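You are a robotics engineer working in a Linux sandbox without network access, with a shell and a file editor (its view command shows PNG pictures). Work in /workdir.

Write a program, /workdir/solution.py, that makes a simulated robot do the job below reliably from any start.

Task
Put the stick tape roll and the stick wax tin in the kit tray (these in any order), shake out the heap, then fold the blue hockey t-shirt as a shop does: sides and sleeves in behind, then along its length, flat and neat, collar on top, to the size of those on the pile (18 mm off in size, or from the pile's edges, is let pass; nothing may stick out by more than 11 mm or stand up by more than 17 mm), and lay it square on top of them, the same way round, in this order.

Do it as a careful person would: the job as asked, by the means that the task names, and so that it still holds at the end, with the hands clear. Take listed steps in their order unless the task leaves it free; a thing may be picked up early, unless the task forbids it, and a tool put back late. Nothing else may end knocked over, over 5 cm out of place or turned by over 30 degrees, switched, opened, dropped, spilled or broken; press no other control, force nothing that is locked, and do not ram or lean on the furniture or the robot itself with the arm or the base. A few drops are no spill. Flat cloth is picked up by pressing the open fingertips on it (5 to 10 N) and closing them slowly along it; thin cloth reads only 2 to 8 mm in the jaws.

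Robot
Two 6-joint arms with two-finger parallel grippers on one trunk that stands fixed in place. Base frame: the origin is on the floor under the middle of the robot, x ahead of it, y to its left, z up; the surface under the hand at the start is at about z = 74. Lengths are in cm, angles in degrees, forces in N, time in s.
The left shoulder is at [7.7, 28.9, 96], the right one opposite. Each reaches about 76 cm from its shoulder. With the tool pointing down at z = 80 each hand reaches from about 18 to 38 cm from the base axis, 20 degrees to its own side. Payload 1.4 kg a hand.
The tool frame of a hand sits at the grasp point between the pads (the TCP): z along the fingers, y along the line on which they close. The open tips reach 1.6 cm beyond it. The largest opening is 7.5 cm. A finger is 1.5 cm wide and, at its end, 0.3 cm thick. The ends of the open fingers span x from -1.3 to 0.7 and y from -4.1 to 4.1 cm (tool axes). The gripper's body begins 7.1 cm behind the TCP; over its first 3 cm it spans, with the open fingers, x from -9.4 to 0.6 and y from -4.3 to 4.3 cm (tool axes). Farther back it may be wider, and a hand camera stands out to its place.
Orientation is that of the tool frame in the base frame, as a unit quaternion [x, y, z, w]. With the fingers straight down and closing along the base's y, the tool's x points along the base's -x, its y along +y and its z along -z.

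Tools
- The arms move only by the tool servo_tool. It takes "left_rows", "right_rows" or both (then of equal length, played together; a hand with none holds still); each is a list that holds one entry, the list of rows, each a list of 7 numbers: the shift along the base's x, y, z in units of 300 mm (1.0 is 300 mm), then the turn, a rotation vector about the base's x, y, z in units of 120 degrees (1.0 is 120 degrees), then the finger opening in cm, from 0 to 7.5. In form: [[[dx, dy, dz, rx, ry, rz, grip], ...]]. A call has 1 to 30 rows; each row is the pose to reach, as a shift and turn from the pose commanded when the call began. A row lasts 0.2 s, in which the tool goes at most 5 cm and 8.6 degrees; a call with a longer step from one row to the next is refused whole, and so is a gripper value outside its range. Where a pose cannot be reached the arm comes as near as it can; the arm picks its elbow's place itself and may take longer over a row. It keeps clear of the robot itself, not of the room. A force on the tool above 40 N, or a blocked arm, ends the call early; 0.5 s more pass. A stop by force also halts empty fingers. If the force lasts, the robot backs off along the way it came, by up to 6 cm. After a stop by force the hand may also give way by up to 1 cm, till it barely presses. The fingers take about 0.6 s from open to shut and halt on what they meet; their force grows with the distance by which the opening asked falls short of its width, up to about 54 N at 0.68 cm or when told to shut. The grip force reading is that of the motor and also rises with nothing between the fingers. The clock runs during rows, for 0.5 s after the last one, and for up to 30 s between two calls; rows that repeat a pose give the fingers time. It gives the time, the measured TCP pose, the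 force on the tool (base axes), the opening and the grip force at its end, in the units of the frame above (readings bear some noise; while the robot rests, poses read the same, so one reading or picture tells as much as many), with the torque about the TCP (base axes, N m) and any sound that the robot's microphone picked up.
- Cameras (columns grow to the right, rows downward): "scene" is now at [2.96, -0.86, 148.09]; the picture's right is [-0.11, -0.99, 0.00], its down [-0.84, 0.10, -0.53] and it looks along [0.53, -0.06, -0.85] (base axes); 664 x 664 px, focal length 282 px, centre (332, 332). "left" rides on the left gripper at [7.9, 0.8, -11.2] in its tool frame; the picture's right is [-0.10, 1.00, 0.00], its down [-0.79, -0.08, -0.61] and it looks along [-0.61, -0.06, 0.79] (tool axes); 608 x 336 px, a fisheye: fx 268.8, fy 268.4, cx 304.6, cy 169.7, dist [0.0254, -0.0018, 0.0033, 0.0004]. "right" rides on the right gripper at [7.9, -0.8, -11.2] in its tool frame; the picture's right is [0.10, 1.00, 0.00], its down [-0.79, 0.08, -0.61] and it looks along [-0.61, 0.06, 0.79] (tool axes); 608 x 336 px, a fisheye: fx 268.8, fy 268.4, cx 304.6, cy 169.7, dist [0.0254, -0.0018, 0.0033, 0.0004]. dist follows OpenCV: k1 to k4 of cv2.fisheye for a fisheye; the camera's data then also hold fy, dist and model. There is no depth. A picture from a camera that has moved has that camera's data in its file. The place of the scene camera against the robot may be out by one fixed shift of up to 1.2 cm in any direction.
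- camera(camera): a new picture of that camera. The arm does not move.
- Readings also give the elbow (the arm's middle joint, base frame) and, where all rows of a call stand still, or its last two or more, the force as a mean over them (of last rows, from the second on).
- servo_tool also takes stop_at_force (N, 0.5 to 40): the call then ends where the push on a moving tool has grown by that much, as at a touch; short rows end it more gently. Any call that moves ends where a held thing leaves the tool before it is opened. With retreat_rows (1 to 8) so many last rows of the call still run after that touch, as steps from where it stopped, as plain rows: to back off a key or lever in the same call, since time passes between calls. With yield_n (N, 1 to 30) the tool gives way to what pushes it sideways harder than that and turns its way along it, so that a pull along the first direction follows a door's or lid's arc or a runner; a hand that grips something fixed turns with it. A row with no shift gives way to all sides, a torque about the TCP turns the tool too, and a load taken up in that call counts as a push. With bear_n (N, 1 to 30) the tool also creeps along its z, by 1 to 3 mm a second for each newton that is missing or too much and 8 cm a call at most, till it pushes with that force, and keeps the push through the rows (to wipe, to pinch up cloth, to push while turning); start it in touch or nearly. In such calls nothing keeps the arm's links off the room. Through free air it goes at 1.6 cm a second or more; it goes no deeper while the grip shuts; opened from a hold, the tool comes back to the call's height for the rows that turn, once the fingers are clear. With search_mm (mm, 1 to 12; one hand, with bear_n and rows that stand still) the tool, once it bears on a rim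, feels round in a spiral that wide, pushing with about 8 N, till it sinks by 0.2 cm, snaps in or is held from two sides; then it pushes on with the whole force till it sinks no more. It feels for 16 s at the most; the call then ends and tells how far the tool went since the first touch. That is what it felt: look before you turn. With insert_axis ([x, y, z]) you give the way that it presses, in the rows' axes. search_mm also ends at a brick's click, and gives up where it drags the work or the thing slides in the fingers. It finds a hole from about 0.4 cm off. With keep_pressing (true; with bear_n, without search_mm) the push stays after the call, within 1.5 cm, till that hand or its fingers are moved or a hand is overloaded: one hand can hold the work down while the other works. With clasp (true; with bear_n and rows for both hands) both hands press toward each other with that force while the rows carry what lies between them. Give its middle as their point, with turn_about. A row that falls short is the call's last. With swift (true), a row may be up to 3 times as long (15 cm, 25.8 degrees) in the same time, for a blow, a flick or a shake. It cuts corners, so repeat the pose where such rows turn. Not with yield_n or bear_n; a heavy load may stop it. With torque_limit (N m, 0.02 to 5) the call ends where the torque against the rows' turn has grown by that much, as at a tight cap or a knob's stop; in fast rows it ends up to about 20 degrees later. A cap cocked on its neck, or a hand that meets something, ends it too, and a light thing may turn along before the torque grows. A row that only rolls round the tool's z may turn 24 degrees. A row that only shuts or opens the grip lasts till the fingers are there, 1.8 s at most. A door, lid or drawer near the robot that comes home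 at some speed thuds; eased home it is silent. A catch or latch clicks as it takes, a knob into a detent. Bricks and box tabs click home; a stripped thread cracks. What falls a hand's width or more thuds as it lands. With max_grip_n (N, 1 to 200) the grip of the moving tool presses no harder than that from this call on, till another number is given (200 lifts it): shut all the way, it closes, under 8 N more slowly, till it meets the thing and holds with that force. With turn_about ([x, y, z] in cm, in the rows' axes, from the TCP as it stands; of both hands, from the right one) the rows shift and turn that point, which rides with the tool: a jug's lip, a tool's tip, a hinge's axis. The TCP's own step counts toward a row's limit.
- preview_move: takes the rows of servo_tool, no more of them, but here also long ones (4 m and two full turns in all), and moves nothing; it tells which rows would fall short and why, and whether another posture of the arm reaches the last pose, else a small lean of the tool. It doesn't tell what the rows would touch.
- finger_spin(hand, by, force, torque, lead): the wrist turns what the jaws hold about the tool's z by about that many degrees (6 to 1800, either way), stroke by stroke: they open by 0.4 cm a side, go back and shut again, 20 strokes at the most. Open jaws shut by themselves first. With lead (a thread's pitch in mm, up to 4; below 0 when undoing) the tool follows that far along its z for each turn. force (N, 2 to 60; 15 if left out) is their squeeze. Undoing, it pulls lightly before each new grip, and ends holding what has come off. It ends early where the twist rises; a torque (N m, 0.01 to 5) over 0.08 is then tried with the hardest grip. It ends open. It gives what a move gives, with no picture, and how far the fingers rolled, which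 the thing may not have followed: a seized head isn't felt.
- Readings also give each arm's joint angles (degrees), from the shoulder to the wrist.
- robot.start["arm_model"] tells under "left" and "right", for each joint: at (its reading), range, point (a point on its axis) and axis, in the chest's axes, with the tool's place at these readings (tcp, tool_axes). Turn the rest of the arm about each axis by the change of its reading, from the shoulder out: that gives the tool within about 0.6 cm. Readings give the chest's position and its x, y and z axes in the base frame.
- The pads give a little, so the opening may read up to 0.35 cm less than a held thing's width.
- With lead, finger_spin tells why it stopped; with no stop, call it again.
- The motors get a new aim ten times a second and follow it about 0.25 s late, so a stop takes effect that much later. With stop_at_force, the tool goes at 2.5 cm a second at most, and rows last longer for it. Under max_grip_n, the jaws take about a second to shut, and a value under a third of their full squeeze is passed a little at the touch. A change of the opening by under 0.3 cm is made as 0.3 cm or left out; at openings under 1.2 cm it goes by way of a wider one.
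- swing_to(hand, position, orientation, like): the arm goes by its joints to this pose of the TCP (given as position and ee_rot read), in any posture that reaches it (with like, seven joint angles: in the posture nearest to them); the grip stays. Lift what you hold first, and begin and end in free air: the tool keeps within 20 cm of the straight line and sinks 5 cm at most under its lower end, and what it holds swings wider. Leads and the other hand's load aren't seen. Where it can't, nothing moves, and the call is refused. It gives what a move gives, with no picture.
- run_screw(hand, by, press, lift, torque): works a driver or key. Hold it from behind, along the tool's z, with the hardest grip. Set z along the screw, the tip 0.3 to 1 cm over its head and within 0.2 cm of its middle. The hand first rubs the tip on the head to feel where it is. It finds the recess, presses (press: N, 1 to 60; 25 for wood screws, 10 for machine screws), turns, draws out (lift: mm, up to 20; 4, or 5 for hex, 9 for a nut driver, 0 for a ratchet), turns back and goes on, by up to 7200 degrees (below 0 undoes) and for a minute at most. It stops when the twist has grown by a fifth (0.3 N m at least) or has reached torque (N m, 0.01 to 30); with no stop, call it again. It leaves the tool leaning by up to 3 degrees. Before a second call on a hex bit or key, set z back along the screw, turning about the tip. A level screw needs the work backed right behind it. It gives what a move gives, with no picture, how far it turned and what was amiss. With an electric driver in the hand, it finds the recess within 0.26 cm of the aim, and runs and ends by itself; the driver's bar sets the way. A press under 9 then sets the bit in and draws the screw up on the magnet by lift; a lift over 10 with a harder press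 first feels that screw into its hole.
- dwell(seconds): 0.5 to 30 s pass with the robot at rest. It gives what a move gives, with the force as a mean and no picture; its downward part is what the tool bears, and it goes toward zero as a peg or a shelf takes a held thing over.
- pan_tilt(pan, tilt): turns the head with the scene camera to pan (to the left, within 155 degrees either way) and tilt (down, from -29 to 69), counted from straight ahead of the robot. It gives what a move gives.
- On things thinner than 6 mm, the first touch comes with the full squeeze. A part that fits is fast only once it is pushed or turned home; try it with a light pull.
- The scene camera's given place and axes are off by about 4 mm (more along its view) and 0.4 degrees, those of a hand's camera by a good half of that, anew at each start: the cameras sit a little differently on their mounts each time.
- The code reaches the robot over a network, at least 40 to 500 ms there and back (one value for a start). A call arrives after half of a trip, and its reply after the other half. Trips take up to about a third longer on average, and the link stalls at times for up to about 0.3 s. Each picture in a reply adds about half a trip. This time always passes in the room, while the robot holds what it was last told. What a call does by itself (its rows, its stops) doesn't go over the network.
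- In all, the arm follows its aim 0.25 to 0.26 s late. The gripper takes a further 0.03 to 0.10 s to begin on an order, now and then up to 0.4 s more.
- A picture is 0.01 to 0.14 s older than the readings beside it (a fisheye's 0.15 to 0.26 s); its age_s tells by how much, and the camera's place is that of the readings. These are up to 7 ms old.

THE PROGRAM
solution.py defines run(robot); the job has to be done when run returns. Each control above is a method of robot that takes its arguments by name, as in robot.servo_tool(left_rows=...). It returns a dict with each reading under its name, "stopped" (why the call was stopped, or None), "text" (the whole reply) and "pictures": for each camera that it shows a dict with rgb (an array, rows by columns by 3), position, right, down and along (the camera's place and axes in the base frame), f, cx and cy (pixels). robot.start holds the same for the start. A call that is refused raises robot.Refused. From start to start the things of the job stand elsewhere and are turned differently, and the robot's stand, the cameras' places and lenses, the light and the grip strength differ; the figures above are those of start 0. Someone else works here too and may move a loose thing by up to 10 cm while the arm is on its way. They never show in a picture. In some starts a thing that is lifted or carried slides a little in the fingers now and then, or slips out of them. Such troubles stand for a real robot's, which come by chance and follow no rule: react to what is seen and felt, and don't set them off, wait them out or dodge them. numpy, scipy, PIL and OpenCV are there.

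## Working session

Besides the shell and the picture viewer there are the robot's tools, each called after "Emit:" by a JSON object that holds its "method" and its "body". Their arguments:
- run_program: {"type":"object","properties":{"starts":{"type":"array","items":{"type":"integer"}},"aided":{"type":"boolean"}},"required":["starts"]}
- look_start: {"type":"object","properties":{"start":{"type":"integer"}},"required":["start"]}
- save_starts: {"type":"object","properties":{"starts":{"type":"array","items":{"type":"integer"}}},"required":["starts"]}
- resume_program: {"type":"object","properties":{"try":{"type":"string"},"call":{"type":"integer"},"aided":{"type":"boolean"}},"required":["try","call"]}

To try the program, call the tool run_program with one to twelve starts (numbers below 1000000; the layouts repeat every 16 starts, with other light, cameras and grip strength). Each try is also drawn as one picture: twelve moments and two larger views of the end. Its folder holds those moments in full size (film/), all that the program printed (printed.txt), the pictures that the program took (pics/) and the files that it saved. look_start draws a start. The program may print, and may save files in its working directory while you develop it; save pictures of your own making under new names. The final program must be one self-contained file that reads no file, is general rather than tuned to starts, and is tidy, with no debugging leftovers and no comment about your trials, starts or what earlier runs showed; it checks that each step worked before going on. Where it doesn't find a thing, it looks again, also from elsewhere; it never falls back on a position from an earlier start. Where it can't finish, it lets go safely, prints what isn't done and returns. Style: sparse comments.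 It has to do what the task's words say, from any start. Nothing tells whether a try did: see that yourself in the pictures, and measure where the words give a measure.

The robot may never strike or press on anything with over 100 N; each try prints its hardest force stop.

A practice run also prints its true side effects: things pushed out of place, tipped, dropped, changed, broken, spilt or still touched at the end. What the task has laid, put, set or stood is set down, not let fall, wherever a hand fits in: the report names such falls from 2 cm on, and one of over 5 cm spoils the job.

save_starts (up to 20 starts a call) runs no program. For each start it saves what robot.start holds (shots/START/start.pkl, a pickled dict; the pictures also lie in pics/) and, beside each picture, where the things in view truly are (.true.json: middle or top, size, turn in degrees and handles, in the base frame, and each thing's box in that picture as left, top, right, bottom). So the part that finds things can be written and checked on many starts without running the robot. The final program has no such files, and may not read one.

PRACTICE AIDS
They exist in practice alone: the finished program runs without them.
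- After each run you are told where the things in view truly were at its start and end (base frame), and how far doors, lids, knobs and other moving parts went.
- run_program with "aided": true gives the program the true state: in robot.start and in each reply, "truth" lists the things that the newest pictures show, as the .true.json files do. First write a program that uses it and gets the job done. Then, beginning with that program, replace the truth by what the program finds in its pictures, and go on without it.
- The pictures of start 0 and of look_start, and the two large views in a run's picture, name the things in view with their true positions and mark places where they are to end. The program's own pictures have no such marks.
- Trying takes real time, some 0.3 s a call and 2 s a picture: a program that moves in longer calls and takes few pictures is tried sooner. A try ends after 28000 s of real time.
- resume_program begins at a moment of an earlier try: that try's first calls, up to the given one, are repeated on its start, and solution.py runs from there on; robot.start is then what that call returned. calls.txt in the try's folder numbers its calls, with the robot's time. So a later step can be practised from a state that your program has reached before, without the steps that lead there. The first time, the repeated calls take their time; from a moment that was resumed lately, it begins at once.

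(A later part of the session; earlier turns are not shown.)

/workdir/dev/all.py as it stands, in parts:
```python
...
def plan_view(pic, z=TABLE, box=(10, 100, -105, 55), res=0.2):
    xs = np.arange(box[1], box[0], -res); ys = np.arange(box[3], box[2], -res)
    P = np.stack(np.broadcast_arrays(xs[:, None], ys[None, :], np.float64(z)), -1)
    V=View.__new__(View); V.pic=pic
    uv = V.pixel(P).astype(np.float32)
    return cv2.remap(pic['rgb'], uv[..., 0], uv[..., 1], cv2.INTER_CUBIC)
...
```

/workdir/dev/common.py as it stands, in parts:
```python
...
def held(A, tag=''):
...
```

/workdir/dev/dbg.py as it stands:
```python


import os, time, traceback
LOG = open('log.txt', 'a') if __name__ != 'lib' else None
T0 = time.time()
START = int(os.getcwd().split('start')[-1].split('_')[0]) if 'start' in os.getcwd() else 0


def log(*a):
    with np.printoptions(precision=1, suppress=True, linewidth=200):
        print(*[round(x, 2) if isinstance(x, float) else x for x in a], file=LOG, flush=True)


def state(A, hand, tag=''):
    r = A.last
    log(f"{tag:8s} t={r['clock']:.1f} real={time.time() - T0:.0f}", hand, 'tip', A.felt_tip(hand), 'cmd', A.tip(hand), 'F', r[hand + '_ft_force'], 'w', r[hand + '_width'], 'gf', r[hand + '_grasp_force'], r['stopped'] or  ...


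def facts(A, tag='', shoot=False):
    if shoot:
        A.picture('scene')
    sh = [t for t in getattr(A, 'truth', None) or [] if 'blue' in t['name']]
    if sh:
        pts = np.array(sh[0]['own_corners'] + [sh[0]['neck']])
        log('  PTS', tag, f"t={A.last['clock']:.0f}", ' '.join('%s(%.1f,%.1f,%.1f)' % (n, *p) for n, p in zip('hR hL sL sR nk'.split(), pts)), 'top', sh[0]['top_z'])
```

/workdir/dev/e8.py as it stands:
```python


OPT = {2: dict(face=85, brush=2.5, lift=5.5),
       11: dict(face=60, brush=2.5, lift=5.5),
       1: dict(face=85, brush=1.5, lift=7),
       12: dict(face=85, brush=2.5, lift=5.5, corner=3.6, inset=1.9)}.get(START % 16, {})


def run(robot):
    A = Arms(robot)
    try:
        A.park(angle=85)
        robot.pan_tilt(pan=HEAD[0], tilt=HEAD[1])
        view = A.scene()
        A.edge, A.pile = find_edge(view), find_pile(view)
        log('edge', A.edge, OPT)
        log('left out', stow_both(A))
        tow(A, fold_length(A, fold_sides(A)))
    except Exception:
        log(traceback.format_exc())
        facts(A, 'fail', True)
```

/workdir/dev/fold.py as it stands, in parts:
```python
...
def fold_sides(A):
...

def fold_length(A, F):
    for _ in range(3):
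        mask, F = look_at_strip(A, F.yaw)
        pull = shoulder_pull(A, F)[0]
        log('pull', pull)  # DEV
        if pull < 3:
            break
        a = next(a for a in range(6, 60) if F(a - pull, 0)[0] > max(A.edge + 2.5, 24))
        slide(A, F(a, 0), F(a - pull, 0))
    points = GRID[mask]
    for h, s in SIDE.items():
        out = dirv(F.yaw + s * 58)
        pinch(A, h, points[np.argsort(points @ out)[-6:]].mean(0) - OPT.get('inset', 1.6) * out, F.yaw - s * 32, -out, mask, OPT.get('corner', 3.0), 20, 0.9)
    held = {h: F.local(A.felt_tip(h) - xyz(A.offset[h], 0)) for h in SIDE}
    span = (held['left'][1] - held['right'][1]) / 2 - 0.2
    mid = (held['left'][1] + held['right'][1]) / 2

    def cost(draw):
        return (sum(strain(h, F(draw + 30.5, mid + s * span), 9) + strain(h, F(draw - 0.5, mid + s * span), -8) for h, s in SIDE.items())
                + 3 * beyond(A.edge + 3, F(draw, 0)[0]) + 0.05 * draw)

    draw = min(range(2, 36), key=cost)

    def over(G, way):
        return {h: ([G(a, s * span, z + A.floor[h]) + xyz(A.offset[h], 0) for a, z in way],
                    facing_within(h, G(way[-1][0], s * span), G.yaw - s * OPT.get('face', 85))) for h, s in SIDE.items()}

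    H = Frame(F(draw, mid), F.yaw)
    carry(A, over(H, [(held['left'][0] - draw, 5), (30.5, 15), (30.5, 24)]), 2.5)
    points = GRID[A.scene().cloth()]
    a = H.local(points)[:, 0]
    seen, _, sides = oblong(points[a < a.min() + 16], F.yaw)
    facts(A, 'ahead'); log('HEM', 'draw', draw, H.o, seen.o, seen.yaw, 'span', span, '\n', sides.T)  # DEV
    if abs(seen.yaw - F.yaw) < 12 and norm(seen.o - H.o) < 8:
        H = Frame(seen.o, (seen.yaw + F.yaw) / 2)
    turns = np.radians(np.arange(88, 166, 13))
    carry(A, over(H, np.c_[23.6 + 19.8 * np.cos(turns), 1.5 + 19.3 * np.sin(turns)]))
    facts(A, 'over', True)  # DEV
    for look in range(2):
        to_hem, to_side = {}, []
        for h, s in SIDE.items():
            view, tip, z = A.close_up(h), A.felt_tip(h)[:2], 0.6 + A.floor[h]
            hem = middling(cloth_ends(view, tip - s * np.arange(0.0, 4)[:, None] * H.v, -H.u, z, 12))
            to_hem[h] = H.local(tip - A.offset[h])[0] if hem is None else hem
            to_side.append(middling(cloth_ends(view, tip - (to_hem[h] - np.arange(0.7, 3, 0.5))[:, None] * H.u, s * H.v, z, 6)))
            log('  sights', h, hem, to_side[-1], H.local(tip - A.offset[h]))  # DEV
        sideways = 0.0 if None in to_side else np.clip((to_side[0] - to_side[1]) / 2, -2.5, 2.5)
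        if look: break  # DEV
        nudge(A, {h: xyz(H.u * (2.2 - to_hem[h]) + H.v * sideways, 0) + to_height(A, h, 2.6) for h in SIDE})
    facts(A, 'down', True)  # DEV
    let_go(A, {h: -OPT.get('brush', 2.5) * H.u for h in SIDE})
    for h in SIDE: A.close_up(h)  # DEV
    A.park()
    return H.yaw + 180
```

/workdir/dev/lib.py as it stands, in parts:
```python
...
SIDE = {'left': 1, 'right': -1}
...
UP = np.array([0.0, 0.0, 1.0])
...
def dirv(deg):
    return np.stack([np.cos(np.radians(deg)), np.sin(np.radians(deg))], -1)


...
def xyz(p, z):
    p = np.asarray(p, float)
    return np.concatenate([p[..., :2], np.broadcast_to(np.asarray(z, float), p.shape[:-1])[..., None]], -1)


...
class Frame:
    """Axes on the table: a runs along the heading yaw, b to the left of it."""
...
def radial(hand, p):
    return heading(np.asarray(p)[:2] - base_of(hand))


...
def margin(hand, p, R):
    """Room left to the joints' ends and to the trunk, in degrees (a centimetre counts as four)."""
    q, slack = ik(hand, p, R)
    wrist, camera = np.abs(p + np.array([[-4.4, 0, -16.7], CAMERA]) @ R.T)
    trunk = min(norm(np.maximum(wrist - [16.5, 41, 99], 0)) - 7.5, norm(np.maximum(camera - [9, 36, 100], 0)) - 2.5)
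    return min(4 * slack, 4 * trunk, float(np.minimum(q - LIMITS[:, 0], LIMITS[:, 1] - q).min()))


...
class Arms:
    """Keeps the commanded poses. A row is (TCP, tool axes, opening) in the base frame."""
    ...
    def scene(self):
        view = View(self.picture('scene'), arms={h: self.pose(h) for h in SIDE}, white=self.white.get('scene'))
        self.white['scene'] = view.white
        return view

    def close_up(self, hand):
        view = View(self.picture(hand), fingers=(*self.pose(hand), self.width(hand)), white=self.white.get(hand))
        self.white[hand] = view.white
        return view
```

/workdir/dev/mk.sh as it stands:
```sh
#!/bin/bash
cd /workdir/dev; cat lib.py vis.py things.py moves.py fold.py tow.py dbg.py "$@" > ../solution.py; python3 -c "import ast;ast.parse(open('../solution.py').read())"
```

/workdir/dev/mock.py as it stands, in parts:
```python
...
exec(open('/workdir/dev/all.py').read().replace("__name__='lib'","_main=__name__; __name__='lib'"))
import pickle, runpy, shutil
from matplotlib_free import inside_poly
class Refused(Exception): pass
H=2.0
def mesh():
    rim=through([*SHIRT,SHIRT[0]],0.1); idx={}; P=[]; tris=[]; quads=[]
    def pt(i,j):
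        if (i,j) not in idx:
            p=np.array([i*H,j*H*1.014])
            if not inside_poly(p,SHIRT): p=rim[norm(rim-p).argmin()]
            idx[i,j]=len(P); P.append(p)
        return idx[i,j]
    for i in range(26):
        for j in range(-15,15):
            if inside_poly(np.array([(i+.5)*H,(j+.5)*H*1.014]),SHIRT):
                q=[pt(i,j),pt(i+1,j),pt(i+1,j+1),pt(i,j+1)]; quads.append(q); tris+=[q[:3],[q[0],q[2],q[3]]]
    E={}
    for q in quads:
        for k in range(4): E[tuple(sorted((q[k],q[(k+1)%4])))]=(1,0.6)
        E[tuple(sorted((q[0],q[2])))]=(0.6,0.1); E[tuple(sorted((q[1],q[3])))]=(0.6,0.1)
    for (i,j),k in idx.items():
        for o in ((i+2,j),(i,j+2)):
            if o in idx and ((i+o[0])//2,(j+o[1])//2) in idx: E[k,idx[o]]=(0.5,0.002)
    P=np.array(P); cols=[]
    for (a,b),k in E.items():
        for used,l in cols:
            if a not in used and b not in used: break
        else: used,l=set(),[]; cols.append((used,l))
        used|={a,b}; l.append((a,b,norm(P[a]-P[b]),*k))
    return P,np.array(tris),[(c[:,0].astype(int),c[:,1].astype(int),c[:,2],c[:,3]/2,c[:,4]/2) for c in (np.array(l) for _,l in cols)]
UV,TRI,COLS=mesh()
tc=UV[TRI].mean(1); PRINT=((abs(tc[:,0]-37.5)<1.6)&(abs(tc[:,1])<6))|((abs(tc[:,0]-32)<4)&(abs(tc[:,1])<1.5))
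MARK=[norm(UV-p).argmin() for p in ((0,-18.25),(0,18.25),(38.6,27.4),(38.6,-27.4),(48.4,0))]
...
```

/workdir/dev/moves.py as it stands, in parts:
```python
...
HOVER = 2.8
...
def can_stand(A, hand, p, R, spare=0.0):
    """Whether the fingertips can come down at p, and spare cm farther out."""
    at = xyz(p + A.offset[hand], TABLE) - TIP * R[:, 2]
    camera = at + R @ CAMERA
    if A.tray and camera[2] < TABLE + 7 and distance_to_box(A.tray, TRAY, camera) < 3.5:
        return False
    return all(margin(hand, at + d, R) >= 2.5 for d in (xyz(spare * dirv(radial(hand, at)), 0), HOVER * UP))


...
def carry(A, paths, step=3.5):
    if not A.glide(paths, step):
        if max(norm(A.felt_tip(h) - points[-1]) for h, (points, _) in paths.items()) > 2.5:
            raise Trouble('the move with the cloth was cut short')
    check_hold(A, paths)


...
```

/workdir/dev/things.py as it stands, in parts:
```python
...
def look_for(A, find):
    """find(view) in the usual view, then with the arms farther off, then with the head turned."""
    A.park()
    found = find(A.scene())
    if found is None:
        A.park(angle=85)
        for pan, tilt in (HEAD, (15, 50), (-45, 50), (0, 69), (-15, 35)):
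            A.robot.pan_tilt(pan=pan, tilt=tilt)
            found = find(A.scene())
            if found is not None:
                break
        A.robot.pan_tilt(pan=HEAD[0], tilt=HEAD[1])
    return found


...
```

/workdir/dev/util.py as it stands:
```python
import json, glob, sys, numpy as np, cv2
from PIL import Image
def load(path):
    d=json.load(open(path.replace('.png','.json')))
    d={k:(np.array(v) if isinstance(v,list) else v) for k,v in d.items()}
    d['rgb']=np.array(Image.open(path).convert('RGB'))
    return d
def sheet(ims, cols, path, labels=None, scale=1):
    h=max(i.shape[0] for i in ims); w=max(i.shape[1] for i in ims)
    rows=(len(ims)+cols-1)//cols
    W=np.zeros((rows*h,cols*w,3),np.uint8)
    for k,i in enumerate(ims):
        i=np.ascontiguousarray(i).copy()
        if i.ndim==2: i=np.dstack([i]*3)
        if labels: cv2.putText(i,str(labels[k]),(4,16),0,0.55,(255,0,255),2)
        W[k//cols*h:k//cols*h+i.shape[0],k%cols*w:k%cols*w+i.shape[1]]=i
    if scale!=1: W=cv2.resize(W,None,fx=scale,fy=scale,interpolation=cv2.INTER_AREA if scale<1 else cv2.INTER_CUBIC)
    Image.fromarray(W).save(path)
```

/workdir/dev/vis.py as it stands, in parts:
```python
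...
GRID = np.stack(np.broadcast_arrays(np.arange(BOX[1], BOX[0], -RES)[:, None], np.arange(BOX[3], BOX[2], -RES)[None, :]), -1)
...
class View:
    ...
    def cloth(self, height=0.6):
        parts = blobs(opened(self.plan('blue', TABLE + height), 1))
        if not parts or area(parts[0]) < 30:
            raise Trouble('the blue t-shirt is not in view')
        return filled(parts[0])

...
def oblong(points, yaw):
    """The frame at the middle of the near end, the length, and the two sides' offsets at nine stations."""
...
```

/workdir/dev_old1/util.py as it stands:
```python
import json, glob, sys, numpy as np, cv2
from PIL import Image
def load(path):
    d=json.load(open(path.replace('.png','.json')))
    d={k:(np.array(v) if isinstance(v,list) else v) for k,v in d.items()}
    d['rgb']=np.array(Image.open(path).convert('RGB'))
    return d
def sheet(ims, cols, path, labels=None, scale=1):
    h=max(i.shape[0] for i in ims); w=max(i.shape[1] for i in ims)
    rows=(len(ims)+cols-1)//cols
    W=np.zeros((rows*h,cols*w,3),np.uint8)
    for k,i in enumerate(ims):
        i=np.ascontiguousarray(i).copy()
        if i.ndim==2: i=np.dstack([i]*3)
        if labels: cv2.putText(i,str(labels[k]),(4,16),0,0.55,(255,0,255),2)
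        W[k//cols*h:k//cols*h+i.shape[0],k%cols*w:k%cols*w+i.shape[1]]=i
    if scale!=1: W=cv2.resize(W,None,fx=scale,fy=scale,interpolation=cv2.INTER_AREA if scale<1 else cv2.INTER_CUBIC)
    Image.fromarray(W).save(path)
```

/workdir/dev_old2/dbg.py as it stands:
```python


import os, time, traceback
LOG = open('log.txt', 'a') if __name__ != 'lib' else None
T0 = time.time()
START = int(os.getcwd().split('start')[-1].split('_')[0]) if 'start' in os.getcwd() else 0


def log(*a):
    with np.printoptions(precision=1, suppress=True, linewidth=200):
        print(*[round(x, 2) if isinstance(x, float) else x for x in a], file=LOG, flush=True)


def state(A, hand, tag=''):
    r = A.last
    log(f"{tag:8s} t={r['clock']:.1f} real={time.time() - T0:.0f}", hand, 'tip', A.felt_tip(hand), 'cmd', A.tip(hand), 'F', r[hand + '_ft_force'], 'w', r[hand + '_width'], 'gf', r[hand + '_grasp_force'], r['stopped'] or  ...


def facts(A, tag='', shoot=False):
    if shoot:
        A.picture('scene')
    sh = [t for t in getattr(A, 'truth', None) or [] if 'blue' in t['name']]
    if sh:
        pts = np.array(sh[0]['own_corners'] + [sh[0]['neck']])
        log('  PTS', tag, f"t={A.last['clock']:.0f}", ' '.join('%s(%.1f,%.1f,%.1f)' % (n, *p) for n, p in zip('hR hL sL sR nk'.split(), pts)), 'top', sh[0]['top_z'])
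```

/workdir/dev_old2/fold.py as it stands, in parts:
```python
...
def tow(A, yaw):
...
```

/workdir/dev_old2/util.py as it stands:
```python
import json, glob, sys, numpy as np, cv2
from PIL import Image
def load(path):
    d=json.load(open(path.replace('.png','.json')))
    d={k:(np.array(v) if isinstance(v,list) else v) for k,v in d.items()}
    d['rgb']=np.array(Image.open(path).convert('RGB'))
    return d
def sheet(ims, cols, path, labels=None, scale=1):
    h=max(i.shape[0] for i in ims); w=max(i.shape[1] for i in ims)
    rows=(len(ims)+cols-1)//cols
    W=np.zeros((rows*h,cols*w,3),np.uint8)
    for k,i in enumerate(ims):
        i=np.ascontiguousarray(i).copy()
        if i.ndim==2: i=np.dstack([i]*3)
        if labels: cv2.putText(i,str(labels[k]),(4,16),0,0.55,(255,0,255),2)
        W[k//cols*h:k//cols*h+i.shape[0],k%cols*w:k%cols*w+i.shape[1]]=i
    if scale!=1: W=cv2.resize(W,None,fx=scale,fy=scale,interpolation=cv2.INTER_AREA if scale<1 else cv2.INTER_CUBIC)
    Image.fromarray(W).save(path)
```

View /workdir/v/a.png

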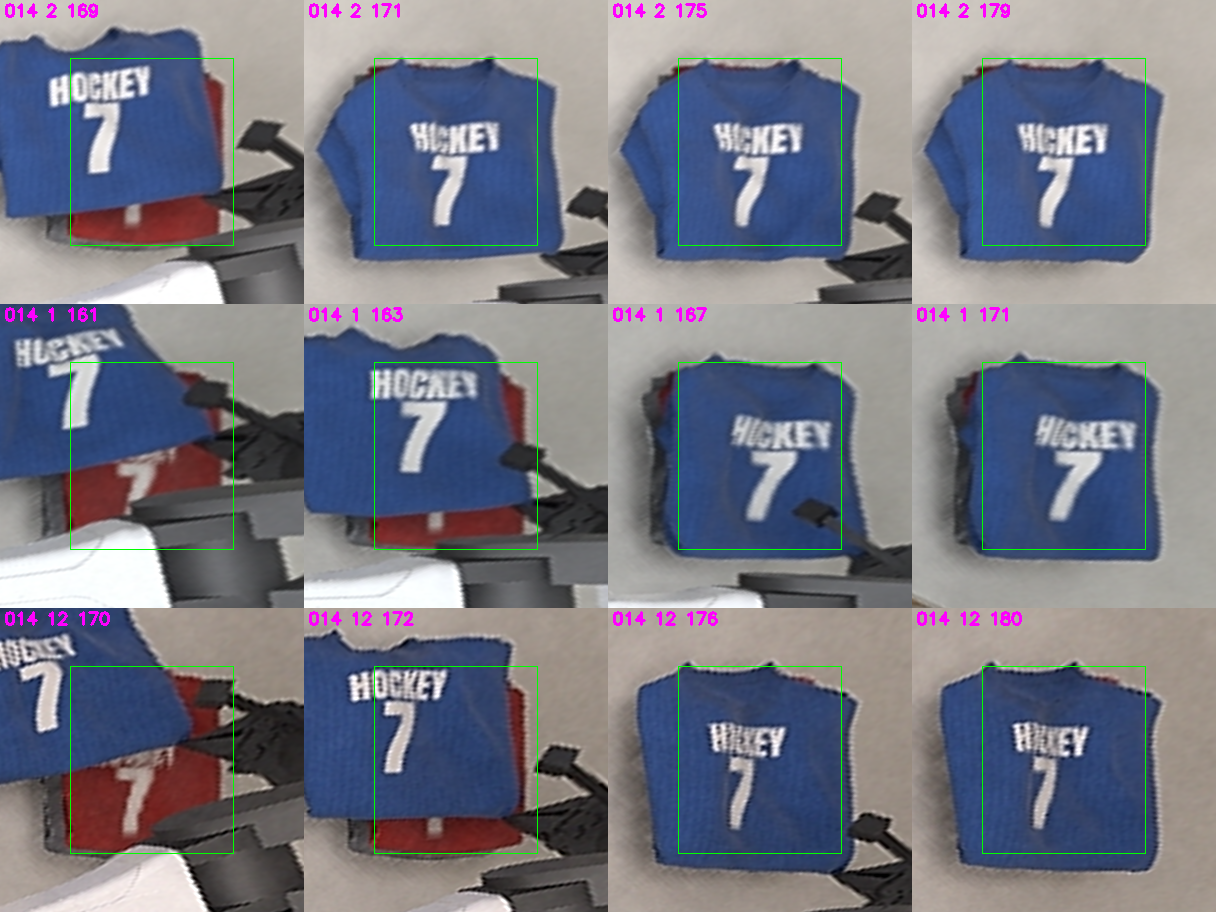

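```bash
cd /workdir; python3 - <<'E'
f='dev/fold.py'; s=open(f).read()
s=s.replace("def fold_length(A, F):\n","def take_shoulders(A, F):\n")
s=s.replace("""OPT.get('corner', 3.0), 20, 0.9)
""","""OPT.get('corner', 3.0), 20, 0.9)
    return F


def fold_length(A, F):
""")
s=s.replace("""    turns = np.radians(np.arange(88, 166, 13))
    carry(A, over(H, np.c_[23.6 + 19.8 * np.cos(turns), 1.5 + 19.3 * np.sin(turns)]))
""","""    for way in OPT.get('ways', [[(23, 22), (14, 14.5)], [(6, 6.5)]]):  # DEV
        carry(A, over(H, way), 2.5)
        A.close_up('left'); A.close_up('right'); facts(A, 'way', True)  # DEV
""")
s=s.replace("    facts(A, 'over', True)  # DEV\n","")
s=s.replace("H.u * (2.2 - to_hem[h])","H.u * (OPT.get('short', 4.0) - to_hem[h])")
s=s.replace("-OPT.get('brush', 2.5) * H.u","-OPT.get('brush', 2.0) * H.u")
open(f,'w').write(s)
f='dev/moves.py'; s=open(f).read()
s=s.replace("""    return all(margin(hand, at + d, R) >= 2.5 for d in (xyz(spare * dirv(radial(hand, at)), 0), HOVER * UP))""",
"""    return all(margin(hand, at + d, R) >= 2.5 for d in (xyz(spare * dirv(radial(hand, at)), 0), HOVER * UP - [1.4, 0, 0]))""")
open(f,'w').write(s)
f='dev/dbg.py'; s=open(f).read()
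s+='''

import pickle
RUN = int(os.getcwd().split('/')[-1][:3]) if os.getcwd().split('/')[-1][:3].isdigit() else 0


class Counted:
    def __init__(self, robot, n=0):
        self.r, self.n, self.start, self.Refused = robot, n, robot.start, robot.Refused

    def __getattr__(self, name):
        def call(**k):
            self.n += 1
            return getattr(self.r, name)(**k)
        return call


def mark(A, name, *args):
    d = {k: v for k, v in A.__dict__.items() if k not in ('robot', 'last')}
    flat = lambda v: ('F', v.o, v.yaw) if isinstance(v, Frame) else v
    pickle.dump(({k: flat(v) for k, v in d.items()}, [flat(v) for v in args]), open(f'mark_{A.robot.n}.pkl', 'wb'))
    log('MARK', name, A.robot.n)
    return args[0] if args else None


def restore(robot, run, n):
    A = Arms(Counted(robot, n))
    d, args = pickle.load(open(f'/workdir/runs/{run}/mark_{n}.pkl', 'rb'))
    full = lambda v: Frame(*v[1:]) if isinstance(v, tuple) and isinstance(v[0], str) else v
    A.__dict__.update({k: full(v) for k, v in d.items()})
    return (A, *map(full, args))
'''
open(f,'w').write(s)
f='dev/e8.py'; s=open(f).read()
s=s.replace("A = Arms(robot)","A = Arms(Counted(robot))").replace("robot.pan_tilt","A.robot.pan_tilt")
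s=s.replace("tow(A, fold_length(A, fold_sides(A)))","""F = mark(A, 'strip', fold_sides(A))
        F = mark(A, 'shoulders', take_shoulders(A, F))
        tow(A, mark(A, 'packet', fold_length(A, F)))""")
open(f,'w').write(s)
E
cat > dev/e9.py <<'E'


OPT = {15: dict(),
       16: dict(ways=[[(23, 21), (14, 11)], [(6, 4.5)]]),
       }.get(RUN, {})


def run(robot):
    try:
        A = Arms(Counted(robot, 121))
        A.grip = {h: 0 for h in SIDE}
        A.offset = {'left': np.array([0.8, -2.15]), 'right': np.array([1.05, -0.25])}
        A.floor = {'left': 1.0, 'right': 0.1}
        A.edge, A.tray, A.pile = 20.0, Frame((46, 19.6), 71), Frame((43.5, -65.3), 16.1)
        F = Frame(Frame((22, -3.2), -4.78)(35.54 - 48.6, 0), -4.78)
        log(OPT, os.path.exists('/workdir/dev/lib.py'))
        yaw = mark(A, 'packet', fold_length(A, F))
        view = A.scene(); facts(A, 'packet')
        F, length, sides = oblong(GRID[view.cloth(1.2)], yaw)
        log('PACKET', F.o, F.yaw, length, '\n', sides.T, np.diff(sides).T)
    except Exception:
        log(traceback.format_exc())
        facts(A, 'fail', True)
E
dev/mk.sh e8.py; python3 dev/mock.py 11 ; W=170 dev/lg.sh mock '!|Error|Trouble|place|FIT 1|MARK' 11; dev/mk.sh e9.py
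```

```text
start 11 time 64 real 6
== 11 t=52.6 real=5
place [26. -3.2] -3.0 13.69 (16, np.float64(2.4))
FIT 1 [25.5 -4.9] -3.5 0.29
_pickle.PicklingError: Can't pickle <class 'lib.Frame'>: it's not the same object as lib.Frame
```

Emit:
{"method": "resume_program", "body": {"try": "014_start2", "call": 121, "aided": true}}

```text
start 2: the program ran to its end; ended at 198 s after 21 calls; force stops 0; side effects: none; picture: runs/015_start2/film.png
truly, at the start (base frame, cm): stick tape roll middle [30.1, 26.8, 75.2], turned -71.0 degrees; tray top [46.3, 19.0, 74.4], turned -109.0 degrees; stick wax tin middle [28.3, 17.9, 75.2], turned 87.0 degrees; blue hockey t-shirt middle [48.8, -18.3, 74.2], its own corners (two of the hem, then the upper outer ends) [[22.8, -36.6, 74.2], [22.8, -0.1, 74.2], [61.4, 9.1, 74.3], [61.5, -45.7, 74.3]], the middle of its top edge [71.2, -18.3, 74.2], 100% lying open; kit tray middle [46.3, 19.0, 75.7], turned -109.0 degrees
truly, at the end (base frame, cm): stick tape roll middle [48.8, 18.9, 75.6], turned -86.0 degrees; tray top [46.3, 19.0, 74.4], turned -109.0 degrees; stick wax tin middle [42.2, 20.3, 75.6], turned 101.0 degrees; blue hockey t-shirt middle [34.9, -5.5, 75.3], its own corners (two of the hem, then the upper outer ends) [[24.3, -8.4, 74.9], [23.9, 0.7, 75.6], [33.2, -2.5, 74.5], [36.1, -19.3, 74.1]], the middle of its top edge [22.7, -4.8, 75.0], 31% lying open; folded red t-shirt middle [44.4, -66.2, 77.1], turned -73.0 degrees; folded grey t-shirt middle [44.3, -65.3, 75.0], turned -75.0 degrees; kit tray middle [46.3, 19.0, 75.7], turned -109.0 degrees
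```

```bash
cd /workdir; ls runs | tail -22 | head -12; cat runs/015*/log.txt | cut -c1-200
```

```text
012_start1
012_start11
012_start12
012_start2
013_start2
013_start3
013_start4
013_start9
014_start1
014_start11
014_start12
014_start2
{} True
  PTS ahead t=183 hR(24.0,-8.6,75.9) hL(24.0,0.8,76.0) sL(52.0,-10.2,89.8) sR(48.7,-3.3,89.5) nk(56.3,-6.5,97.7) top 98.4
HEM draw 15 [23.9 -3.3] [22.7 -4. ] -4.3 span 8.12 
 [[-10.2 -10.3 -10.5 -10.3 -10.5 -10.3 -10.2 -10.4 -10.5]
 [ 10.2  10.3  10.4  10.5  10.4  10.3  10.4  10.5  10.4]]
  PTS way t=186 hR(24.2,-8.7,75.9) hL(24.1,0.8,76.0) sL(35.5,-3.7,76.8) sR(36.1,-19.1,74.1) nk(39.0,-6.1,89.7) top 90.9
  PTS way t=188 hR(24.2,-8.6,75.9) hL(24.0,0.8,76.0) sL(33.2,-2.5,74.5) sR(36.3,-19.3,74.1) nk(31.1,-5.3,81.9) top 83.1
  sights left 6.45 2.7 [6.3 8. ]
  sights right 5.7 1.7 [ 5.8 -8.3]
  sights left 4.1 2.6 [3.8 8.4]
  sights right 4.5 2.3 [ 4.3 -7.7]
  PTS down t=190 hR(24.5,-8.2,76.2) hL(24.0,0.8,76.0) sL(33.2,-2.5,74.5) sR(36.0,-19.3,74.1) nk(29.0,-4.5,78.2) top 79.2
MARK packet 141
  PTS packet t=198 hR(24.3,-8.4,74.9) hL(23.9,0.7,75.6) sL(33.2,-2.5,74.5) sR(36.1,-19.3,74.1) nk(22.7,-4.8,75.0) top 78.7
PACKET [45.5 -6.6] 169.56 23.18 
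 [[-11.4 -11.8 -11.6 -12.  -12.2 -12.2 -11.9 -11.8 -11.6]
 [ 10.2  11.2  14.   12.9  11.8  11.6  11.8  11.9  11.2]] [[21.7 22.9 25.6 24.9 24.  23.7 23.7 23.7 22.9]]
```

```bash
cd /workdir; python3 - <<'E'
import sys; sys.path.insert(0,'/workdir/dev')
from util import *
fs=sorted(glob.glob('/workdir/runs/015_start2/pics/*.png')); print([f[-13:] for f in fs])
fs=[f for f in fs if '000_' not in f]
h=[f for f in fs if 'scene' not in f][:4]
sc=[f for f in fs if 'scene' in f]
ims=[load(f)['rgb'] for f in h]+[cv2.resize(load(f)['rgb'][240:408,150:454],None,fx=2,fy=2,interpolation=cv2.INTER_CUBIC) for f in (sc[0],sc[-1])]
sheet(ims,2,'/workdir/v/b.png')
E
```

```text
['149_scene.png', '/151_left.png', '152_right.png', '153_scene.png', '/155_left.png', '156_right.png', '157_scene.png', '/158_left.png', '159_right.png', '/161_left.png', '162_right.png', '163_scene.png', '/165_left.png', '166_right.png', '168_scene.png']
```

View /workdir/v/b.png

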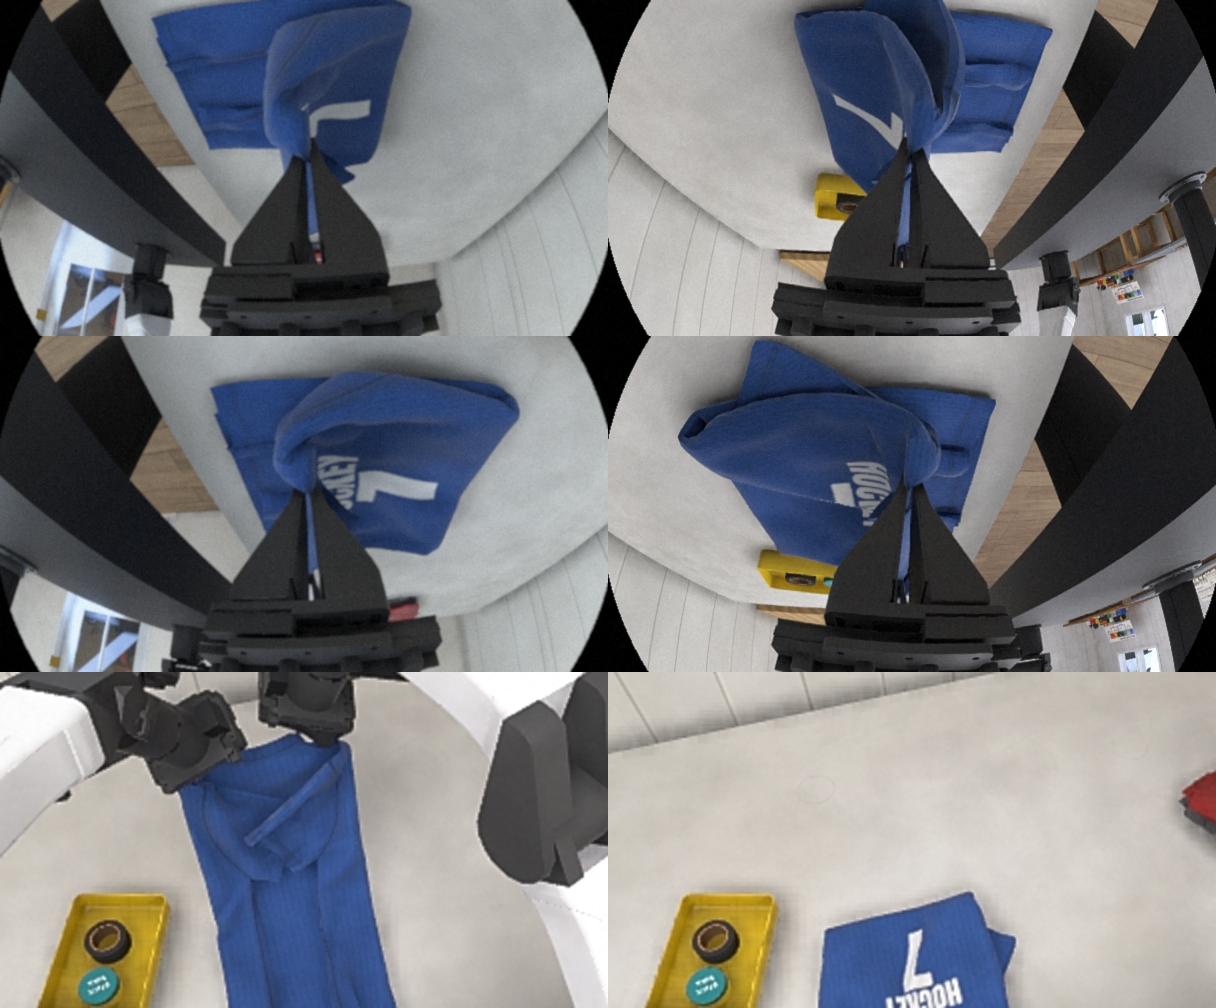

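```bash
cd /workdir; python3 - <<'E'
f='dev/fold.py'; s=open(f).read()
s=s.replace("""    draw = min(range(2, 36), key=cost)

    def over(G, way):""","""    draw = OPT.get('draw') or min(range(2, 36), key=cost)

    def over(G, way, face=85):""")
s=s.replace("G.yaw - s * OPT.get('face', 85)))","G.yaw - s * face))")
s=s.replace("""    carry(A, over(H, [(held['left'][0] - draw, 5), (30.5, 15), (30.5, 24)]), 2.5)
""","""    carry(A, over(H, [(held['left'][0] - draw + 1, 3), *OPT['ahead']], OPT.get('face0', 32)), 2.5)
    A.close_up('left'); A.close_up('right'); state(A, 'left'); state(A, 'right')  # DEV
""")
s=s.replace("carry(A, over(H, way), 2.5)","carry(A, over(H, way, OPT.get('face', 85)), OPT.get('step', 2.5))")
open(f,'w').write(s)
f='dev/e9.py'; s=open(f).read()
s=s.replace("16: dict(ways=[[(23, 21), (14, 11)], [(6, 4.5)]]),","""16: dict(draw=12, ahead=[(44.5, 5)], ways=[[(35, 5.5), (24, 5.5)], [(7, 5.5)]]),
       17: dict(draw=12, ahead=[(44, 8)], ways=[[(35, 10), (24, 10)], [(14, 9), (7, 6)]], step=4.5),""")
open(f,'w').write(s)
f='dev/dbg.py'; s=open(f).read()
s=s.replace("flat = lambda v: ('F', v.o, v.yaw) if isinstance(v, Frame) else v","flat = lambda v: ('F', v.o, v.yaw) if hasattr(v, 'yaw') else v")
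open(f,'w').write(s)
E
cat > dev/v1.py <<'E'
import sys
exec(open('/workdir/dev/all.py').read())
ims=[];labs=[]
for d in sys.argv[1:]:
    fs=[f for f in sorted(glob.glob(d+'/pics/*.png')) if '000_' not in f]
    h=[f for f in fs if 'scene' not in f]; sc=[f for f in fs if 'scene' in f]
    for k in eval(os.environ.get('PICK','[2,3,4,5]')):
        ims.append(cv2.resize(load(h[k])['rgb'][:300,100:500],(320,240),interpolation=cv2.INTER_AREA)); labs.append(d.split('/')[-1][:3]+' '+h[k].split('/')[-1][:-4])
    ims.append(plan_view(load(sc[-1]),z=75,box=eval(os.environ.get('BOX','(16,52,-30,18)')),res=0.15)); labs.append('')
sheet(ims,5,'/workdir/v/b.png',labs)
E
dev/mk.sh e9.py
```

```text
(no output)
```

Emit:
{"method": "resume_program", "body": {"try": "014_start2", "call": 121, "aided": true}}

```text
start 2: the program ran to its end; ended at 202 s after 23 calls; force stops 0; side effects: none; picture: runs/016_start2/film.png
truly, at the start (base frame, cm): stick tape roll middle [30.1, 26.8, 75.2], turned -71.0 degrees; tray top [46.3, 19.0, 74.4], turned -109.0 degrees; stick wax tin middle [28.3, 17.9, 75.2], turned 87.0 degrees; blue hockey t-shirt middle [48.8, -18.3, 74.2], its own corners (two of the hem, then the upper outer ends) [[22.8, -36.6, 74.2], [22.8, -0.1, 74.2], [61.4, 9.1, 74.3], [61.5, -45.7, 74.3]], the middle of its top edge [71.2, -18.3, 74.2], 100% lying open; kit tray middle [46.3, 19.0, 75.7], turned -109.0 degrees
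truly, at the end (base frame, cm): stick tape roll middle [48.8, 18.9, 75.6], turned -86.0 degrees; tray top [46.3, 19.0, 74.4], turned -109.0 degrees; stick wax tin middle [42.2, 20.3, 75.6], turned 101.0 degrees; blue hockey t-shirt middle [31.8, -5.2, 75.3], its own corners (two of the hem, then the upper outer ends) [[20.7, -8.4, 74.9], [20.5, 1.2, 75.8], [28.4, -8.4, 75.5], [33.9, -5.2, 75.7]], the middle of its top edge [20.0, -4.5, 75.0], 28% lying open; folded red t-shirt middle [44.4, -66.2, 77.1], turned -73.0 degrees; folded grey t-shirt middle [44.3, -65.3, 75.0], turned -75.0 degrees; kit tray middle [46.3, 19.0, 75.7], turned -109.0 degrees
```

Emit:
{"method": "resume_program", "body": {"try": "014_start2", "call": 121, "aided": true}}

```text
start 2: the program ran to its end; ended at 202 s after 23 calls; force stops 0; side effects: none; picture: runs/017_start2/film.png
truly, at the start (base frame, cm): stick tape roll middle [30.1, 26.8, 75.2], turned -71.0 degrees; tray top [46.3, 19.0, 74.4], turned -109.0 degrees; stick wax tin middle [28.3, 17.9, 75.2], turned 87.0 degrees; blue hockey t-shirt middle [48.8, -18.3, 74.2], its own corners (two of the hem, then the upper outer ends) [[22.8, -36.6, 74.2], [22.8, -0.1, 74.2], [61.4, 9.1, 74.3], [61.5, -45.7, 74.3]], the middle of its top edge [71.2, -18.3, 74.2], 100% lying open; kit tray middle [46.3, 19.0, 75.7], turned -109.0 degrees
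truly, at the end (base frame, cm): stick tape roll middle [48.8, 18.9, 75.6], turned -86.0 degrees; tray top [46.3, 19.0, 74.4], turned -109.0 degrees; stick wax tin middle [42.2, 20.3, 75.6], turned 101.0 degrees; blue hockey t-shirt middle [32.5, -5.2, 75.3], its own corners (two of the hem, then the upper outer ends) [[21.6, -8.3, 74.9], [21.3, 1.2, 75.7], [28.9, -8.1, 75.9], [34.5, -5.2, 74.6]], the middle of its top edge [20.7, -4.4, 74.8], 29% lying open; folded red t-shirt middle [44.4, -66.2, 77.1], turned -73.0 degrees; folded grey t-shirt middle [44.3, -65.3, 75.0], turned -75.0 degrees; kit tray middle [46.3, 19.0, 75.7], turned -109.0 degrees
```

```bash
cd /workdir; cat runs/01[67]*/log.txt | cut -c1-200; python3 dev/v1.py runs/016_start2 runs/017_start2
```

```text
{'draw': 12, 'ahead': [(44.5, 5)], 'ways': [[(35, 5.5), (24, 5.5)], [(7, 5.5)]]} True
         t=181.9 real=70 left tip [65.4 -0.2 78. ] cmd [65.4 -0.2 78. ] F [3.7, -1.6, -0.9] w 0.3 gf 37.9 
         t=181.9 real=70 right tip [ 64.8 -15.1  77.9] cmd [ 64.8 -15.1  77.9] F [4.7, 2.1, -2.1] w 0.33 gf 12.7 
  PTS ahead t=182 hR(21.2,-8.3,76.0) hL(21.0,0.9,76.1) sL(58.8,-10.6,75.1) sR(59.8,-2.8,76.0) nk(67.5,-7.3,77.2) top 79.7
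HEM draw 12 [20.9 -3.1] [19.7 -3.7] -4.94 span 8.12 
 [[-10.1 -10.1 -10.2 -10.3 -10.2 -10.3 -10.1 -10.3 -10.1]
 [ 10.1  10.1  10.2  10.3  10.2  10.1  10.2  10.1  10.2]]
  PTS way t=185 hR(21.3,-8.4,76.0) hL(21.1,1.0,76.1) sL(47.3,-10.6,76.9) sR(50.2,-4.5,75.5) nk(46.7,-7.0,81.6) top 82.4
  PTS way t=188 hR(21.3,-8.3,76.0) hL(21.1,1.1,76.0) sL(30.2,-8.9,76.4) sR(35.6,-5.5,75.7) nk(29.9,-5.2,81.8) top 82.8
  sights left 8.1 3.0 [8.1 8. ]
  sights right 8.15 1.7 [ 8.1 -8.2]
  sights left 5.4 2.8 [4.2 8.4]
  sights right 4.9 2.2 [ 4.2 -7.5]
  PTS down t=190 hR(20.8,-8.4,75.7) hL(20.5,1.3,75.8) sL(28.2,-8.1,75.5) sR(33.8,-5.0,75.7) nk(26.0,-4.2,78.2) top 79.1
MARK packet 143
  PTS packet t=202 hR(20.7,-8.4,74.9) hL(20.5,1.2,75.8) sL(28.4,-8.4,75.5) sR(33.9,-5.2,75.7) nk(20.0,-4.5,75.0) top 78.2
PACKET [42.3 -5. ] 177.3 23.12 
 [[-10.9 -10.8 -10.7 -10.6 -10.7 -10.6 -10.5 -10.9 -10.3]
 [ 10.6  10.7  10.6  10.7  10.8  11.2  11.   10.4  10. ]] [[21.5 21.5 21.3 21.3 21.5 21.8 21.5 21.3 20.3]]
{'draw': 12, 'ahead': [(44, 8)], 'ways': [[(35, 10), (24, 10)], [(14, 9), (7, 6)]], 'step': 4.5} True
         t=181.9 real=78 left tip [65.  -0.3 81.1] cmd [65.  -0.3 81.1] F [5.4, -2.4, -0.8] w 0.3 gf 37.9 
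         t=181.9 real=78 right tip [ 64.6 -15.1  81.1] cmd [ 64.6 -15.1  81.1] F [4.2, 2.0, -1.2] w 0.33 gf 12.7 
  PTS ahead t=182 hR(21.8,-8.1,76.0) hL(21.7,1.0,76.1) sL(59.0,-10.6,76.6) sR(59.7,-2.8,77.4) nk(67.1,-7.3,80.5) top 82.5
HEM draw 12 [20.9 -3.1] [20.3 -3.6] -5.37 span 8.12 
 [[-10.1 -10.2 -10.2 -10.1 -10.2 -10.1 -10.2 -10.3 -10.2]
 [ 10.1  10.2  10.1  10.3  10.1  10.3  10.2  10.1  10.2]]
  PTS way t=185 hR(21.8,-8.1,76.0) hL(21.7,1.1,76.1) sL(44.4,-10.4,77.5) sR(44.3,-5.8,74.5) nk(47.3,-6.9,85.6) top 86.9
  PTS way t=187 hR(21.8,-8.2,75.9) hL(21.7,1.3,76.0) sL(29.9,-8.6,76.0) sR(35.0,-5.4,74.5) nk(30.3,-5.2,81.8) top 83.1
  sights left 8.2 3.2 [8.2 7.8]
  sights right 7.5 1.8 [ 7.4 -8.1]
  sights left 5.05 3.0 [4.2 8.2]
  sights right 4.55 2.4 [ 4.2 -7.4]
  PTS down t=190 hR(21.8,-8.2,76.0) hL(21.3,1.3,75.8) sL(28.7,-7.9,75.9) sR(34.5,-5.2,74.7) nk(26.6,-4.2,78.3) top 79.2
MARK packet 143
  PTS packet t=202 hR(21.6,-8.3,74.9) hL(21.3,1.2,75.7) sL(28.9,-8.1,75.9) sR(34.5,-5.2,74.6) nk(20.7,-4.4,74.8) top 78.2
PACKET [43.2 -4.9] 177.79 23.26 
 [[-10.8 -10.7 -10.7 -10.6 -10.5 -10.7 -10.6 -11.  -10.4]
 [ 10.5  10.5  10.6  10.9  11.   11.1  10.9  10.5   9.8]] [[21.3 21.3 21.3 21.5 21.5 21.8 21.5 21.5 20.3]]
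```

View /workdir/v/b.png

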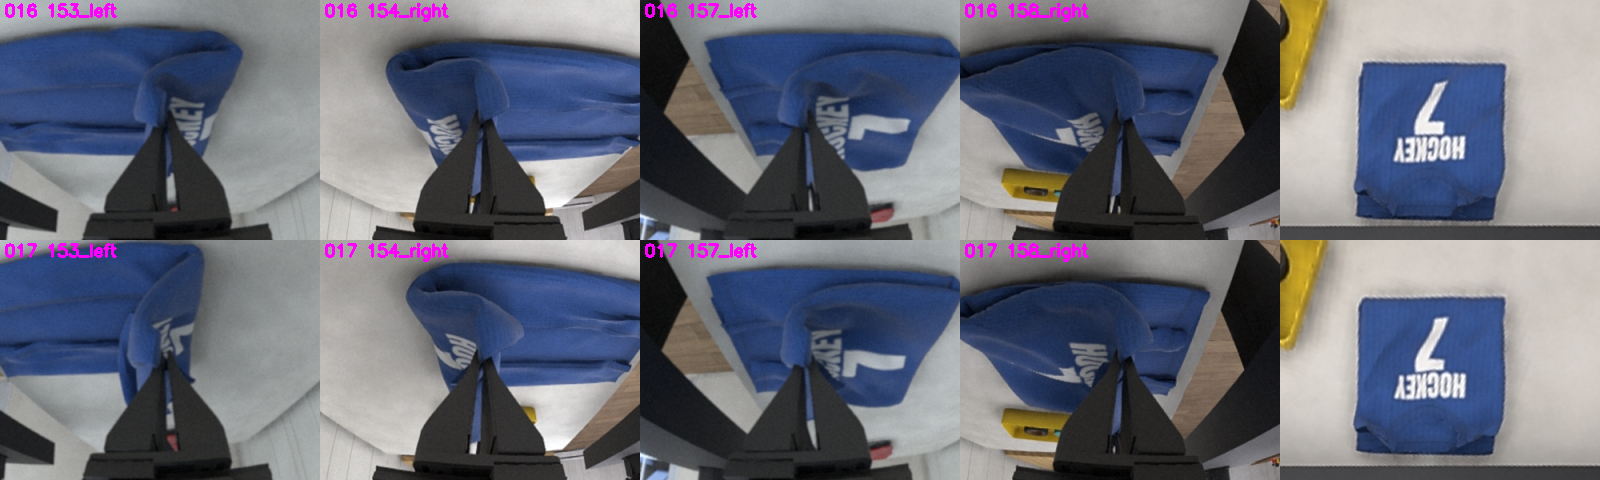

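```bash
cd /workdir; python3 - <<'E'
import sys; sys.path.insert(0,'/workdir/dev')
from util import *
ims=[]
for r in ('016','017'):
    fs=sorted(glob.glob(f'/workdir/runs/{r}_start2/pics/*.png'))
    h=[f for f in fs if 'scene' not in f][-4:]
    ims+=[cv2.resize(load(f)['rgb'][:260,100:560],None,fx=1.5,fy=1.5,interpolation=cv2.INTER_CUBIC) for f in (h if r=='016' else h[2:])]
sheet(ims,2,'/workdir/v/b.png')
E
```

```text
(no output)
```

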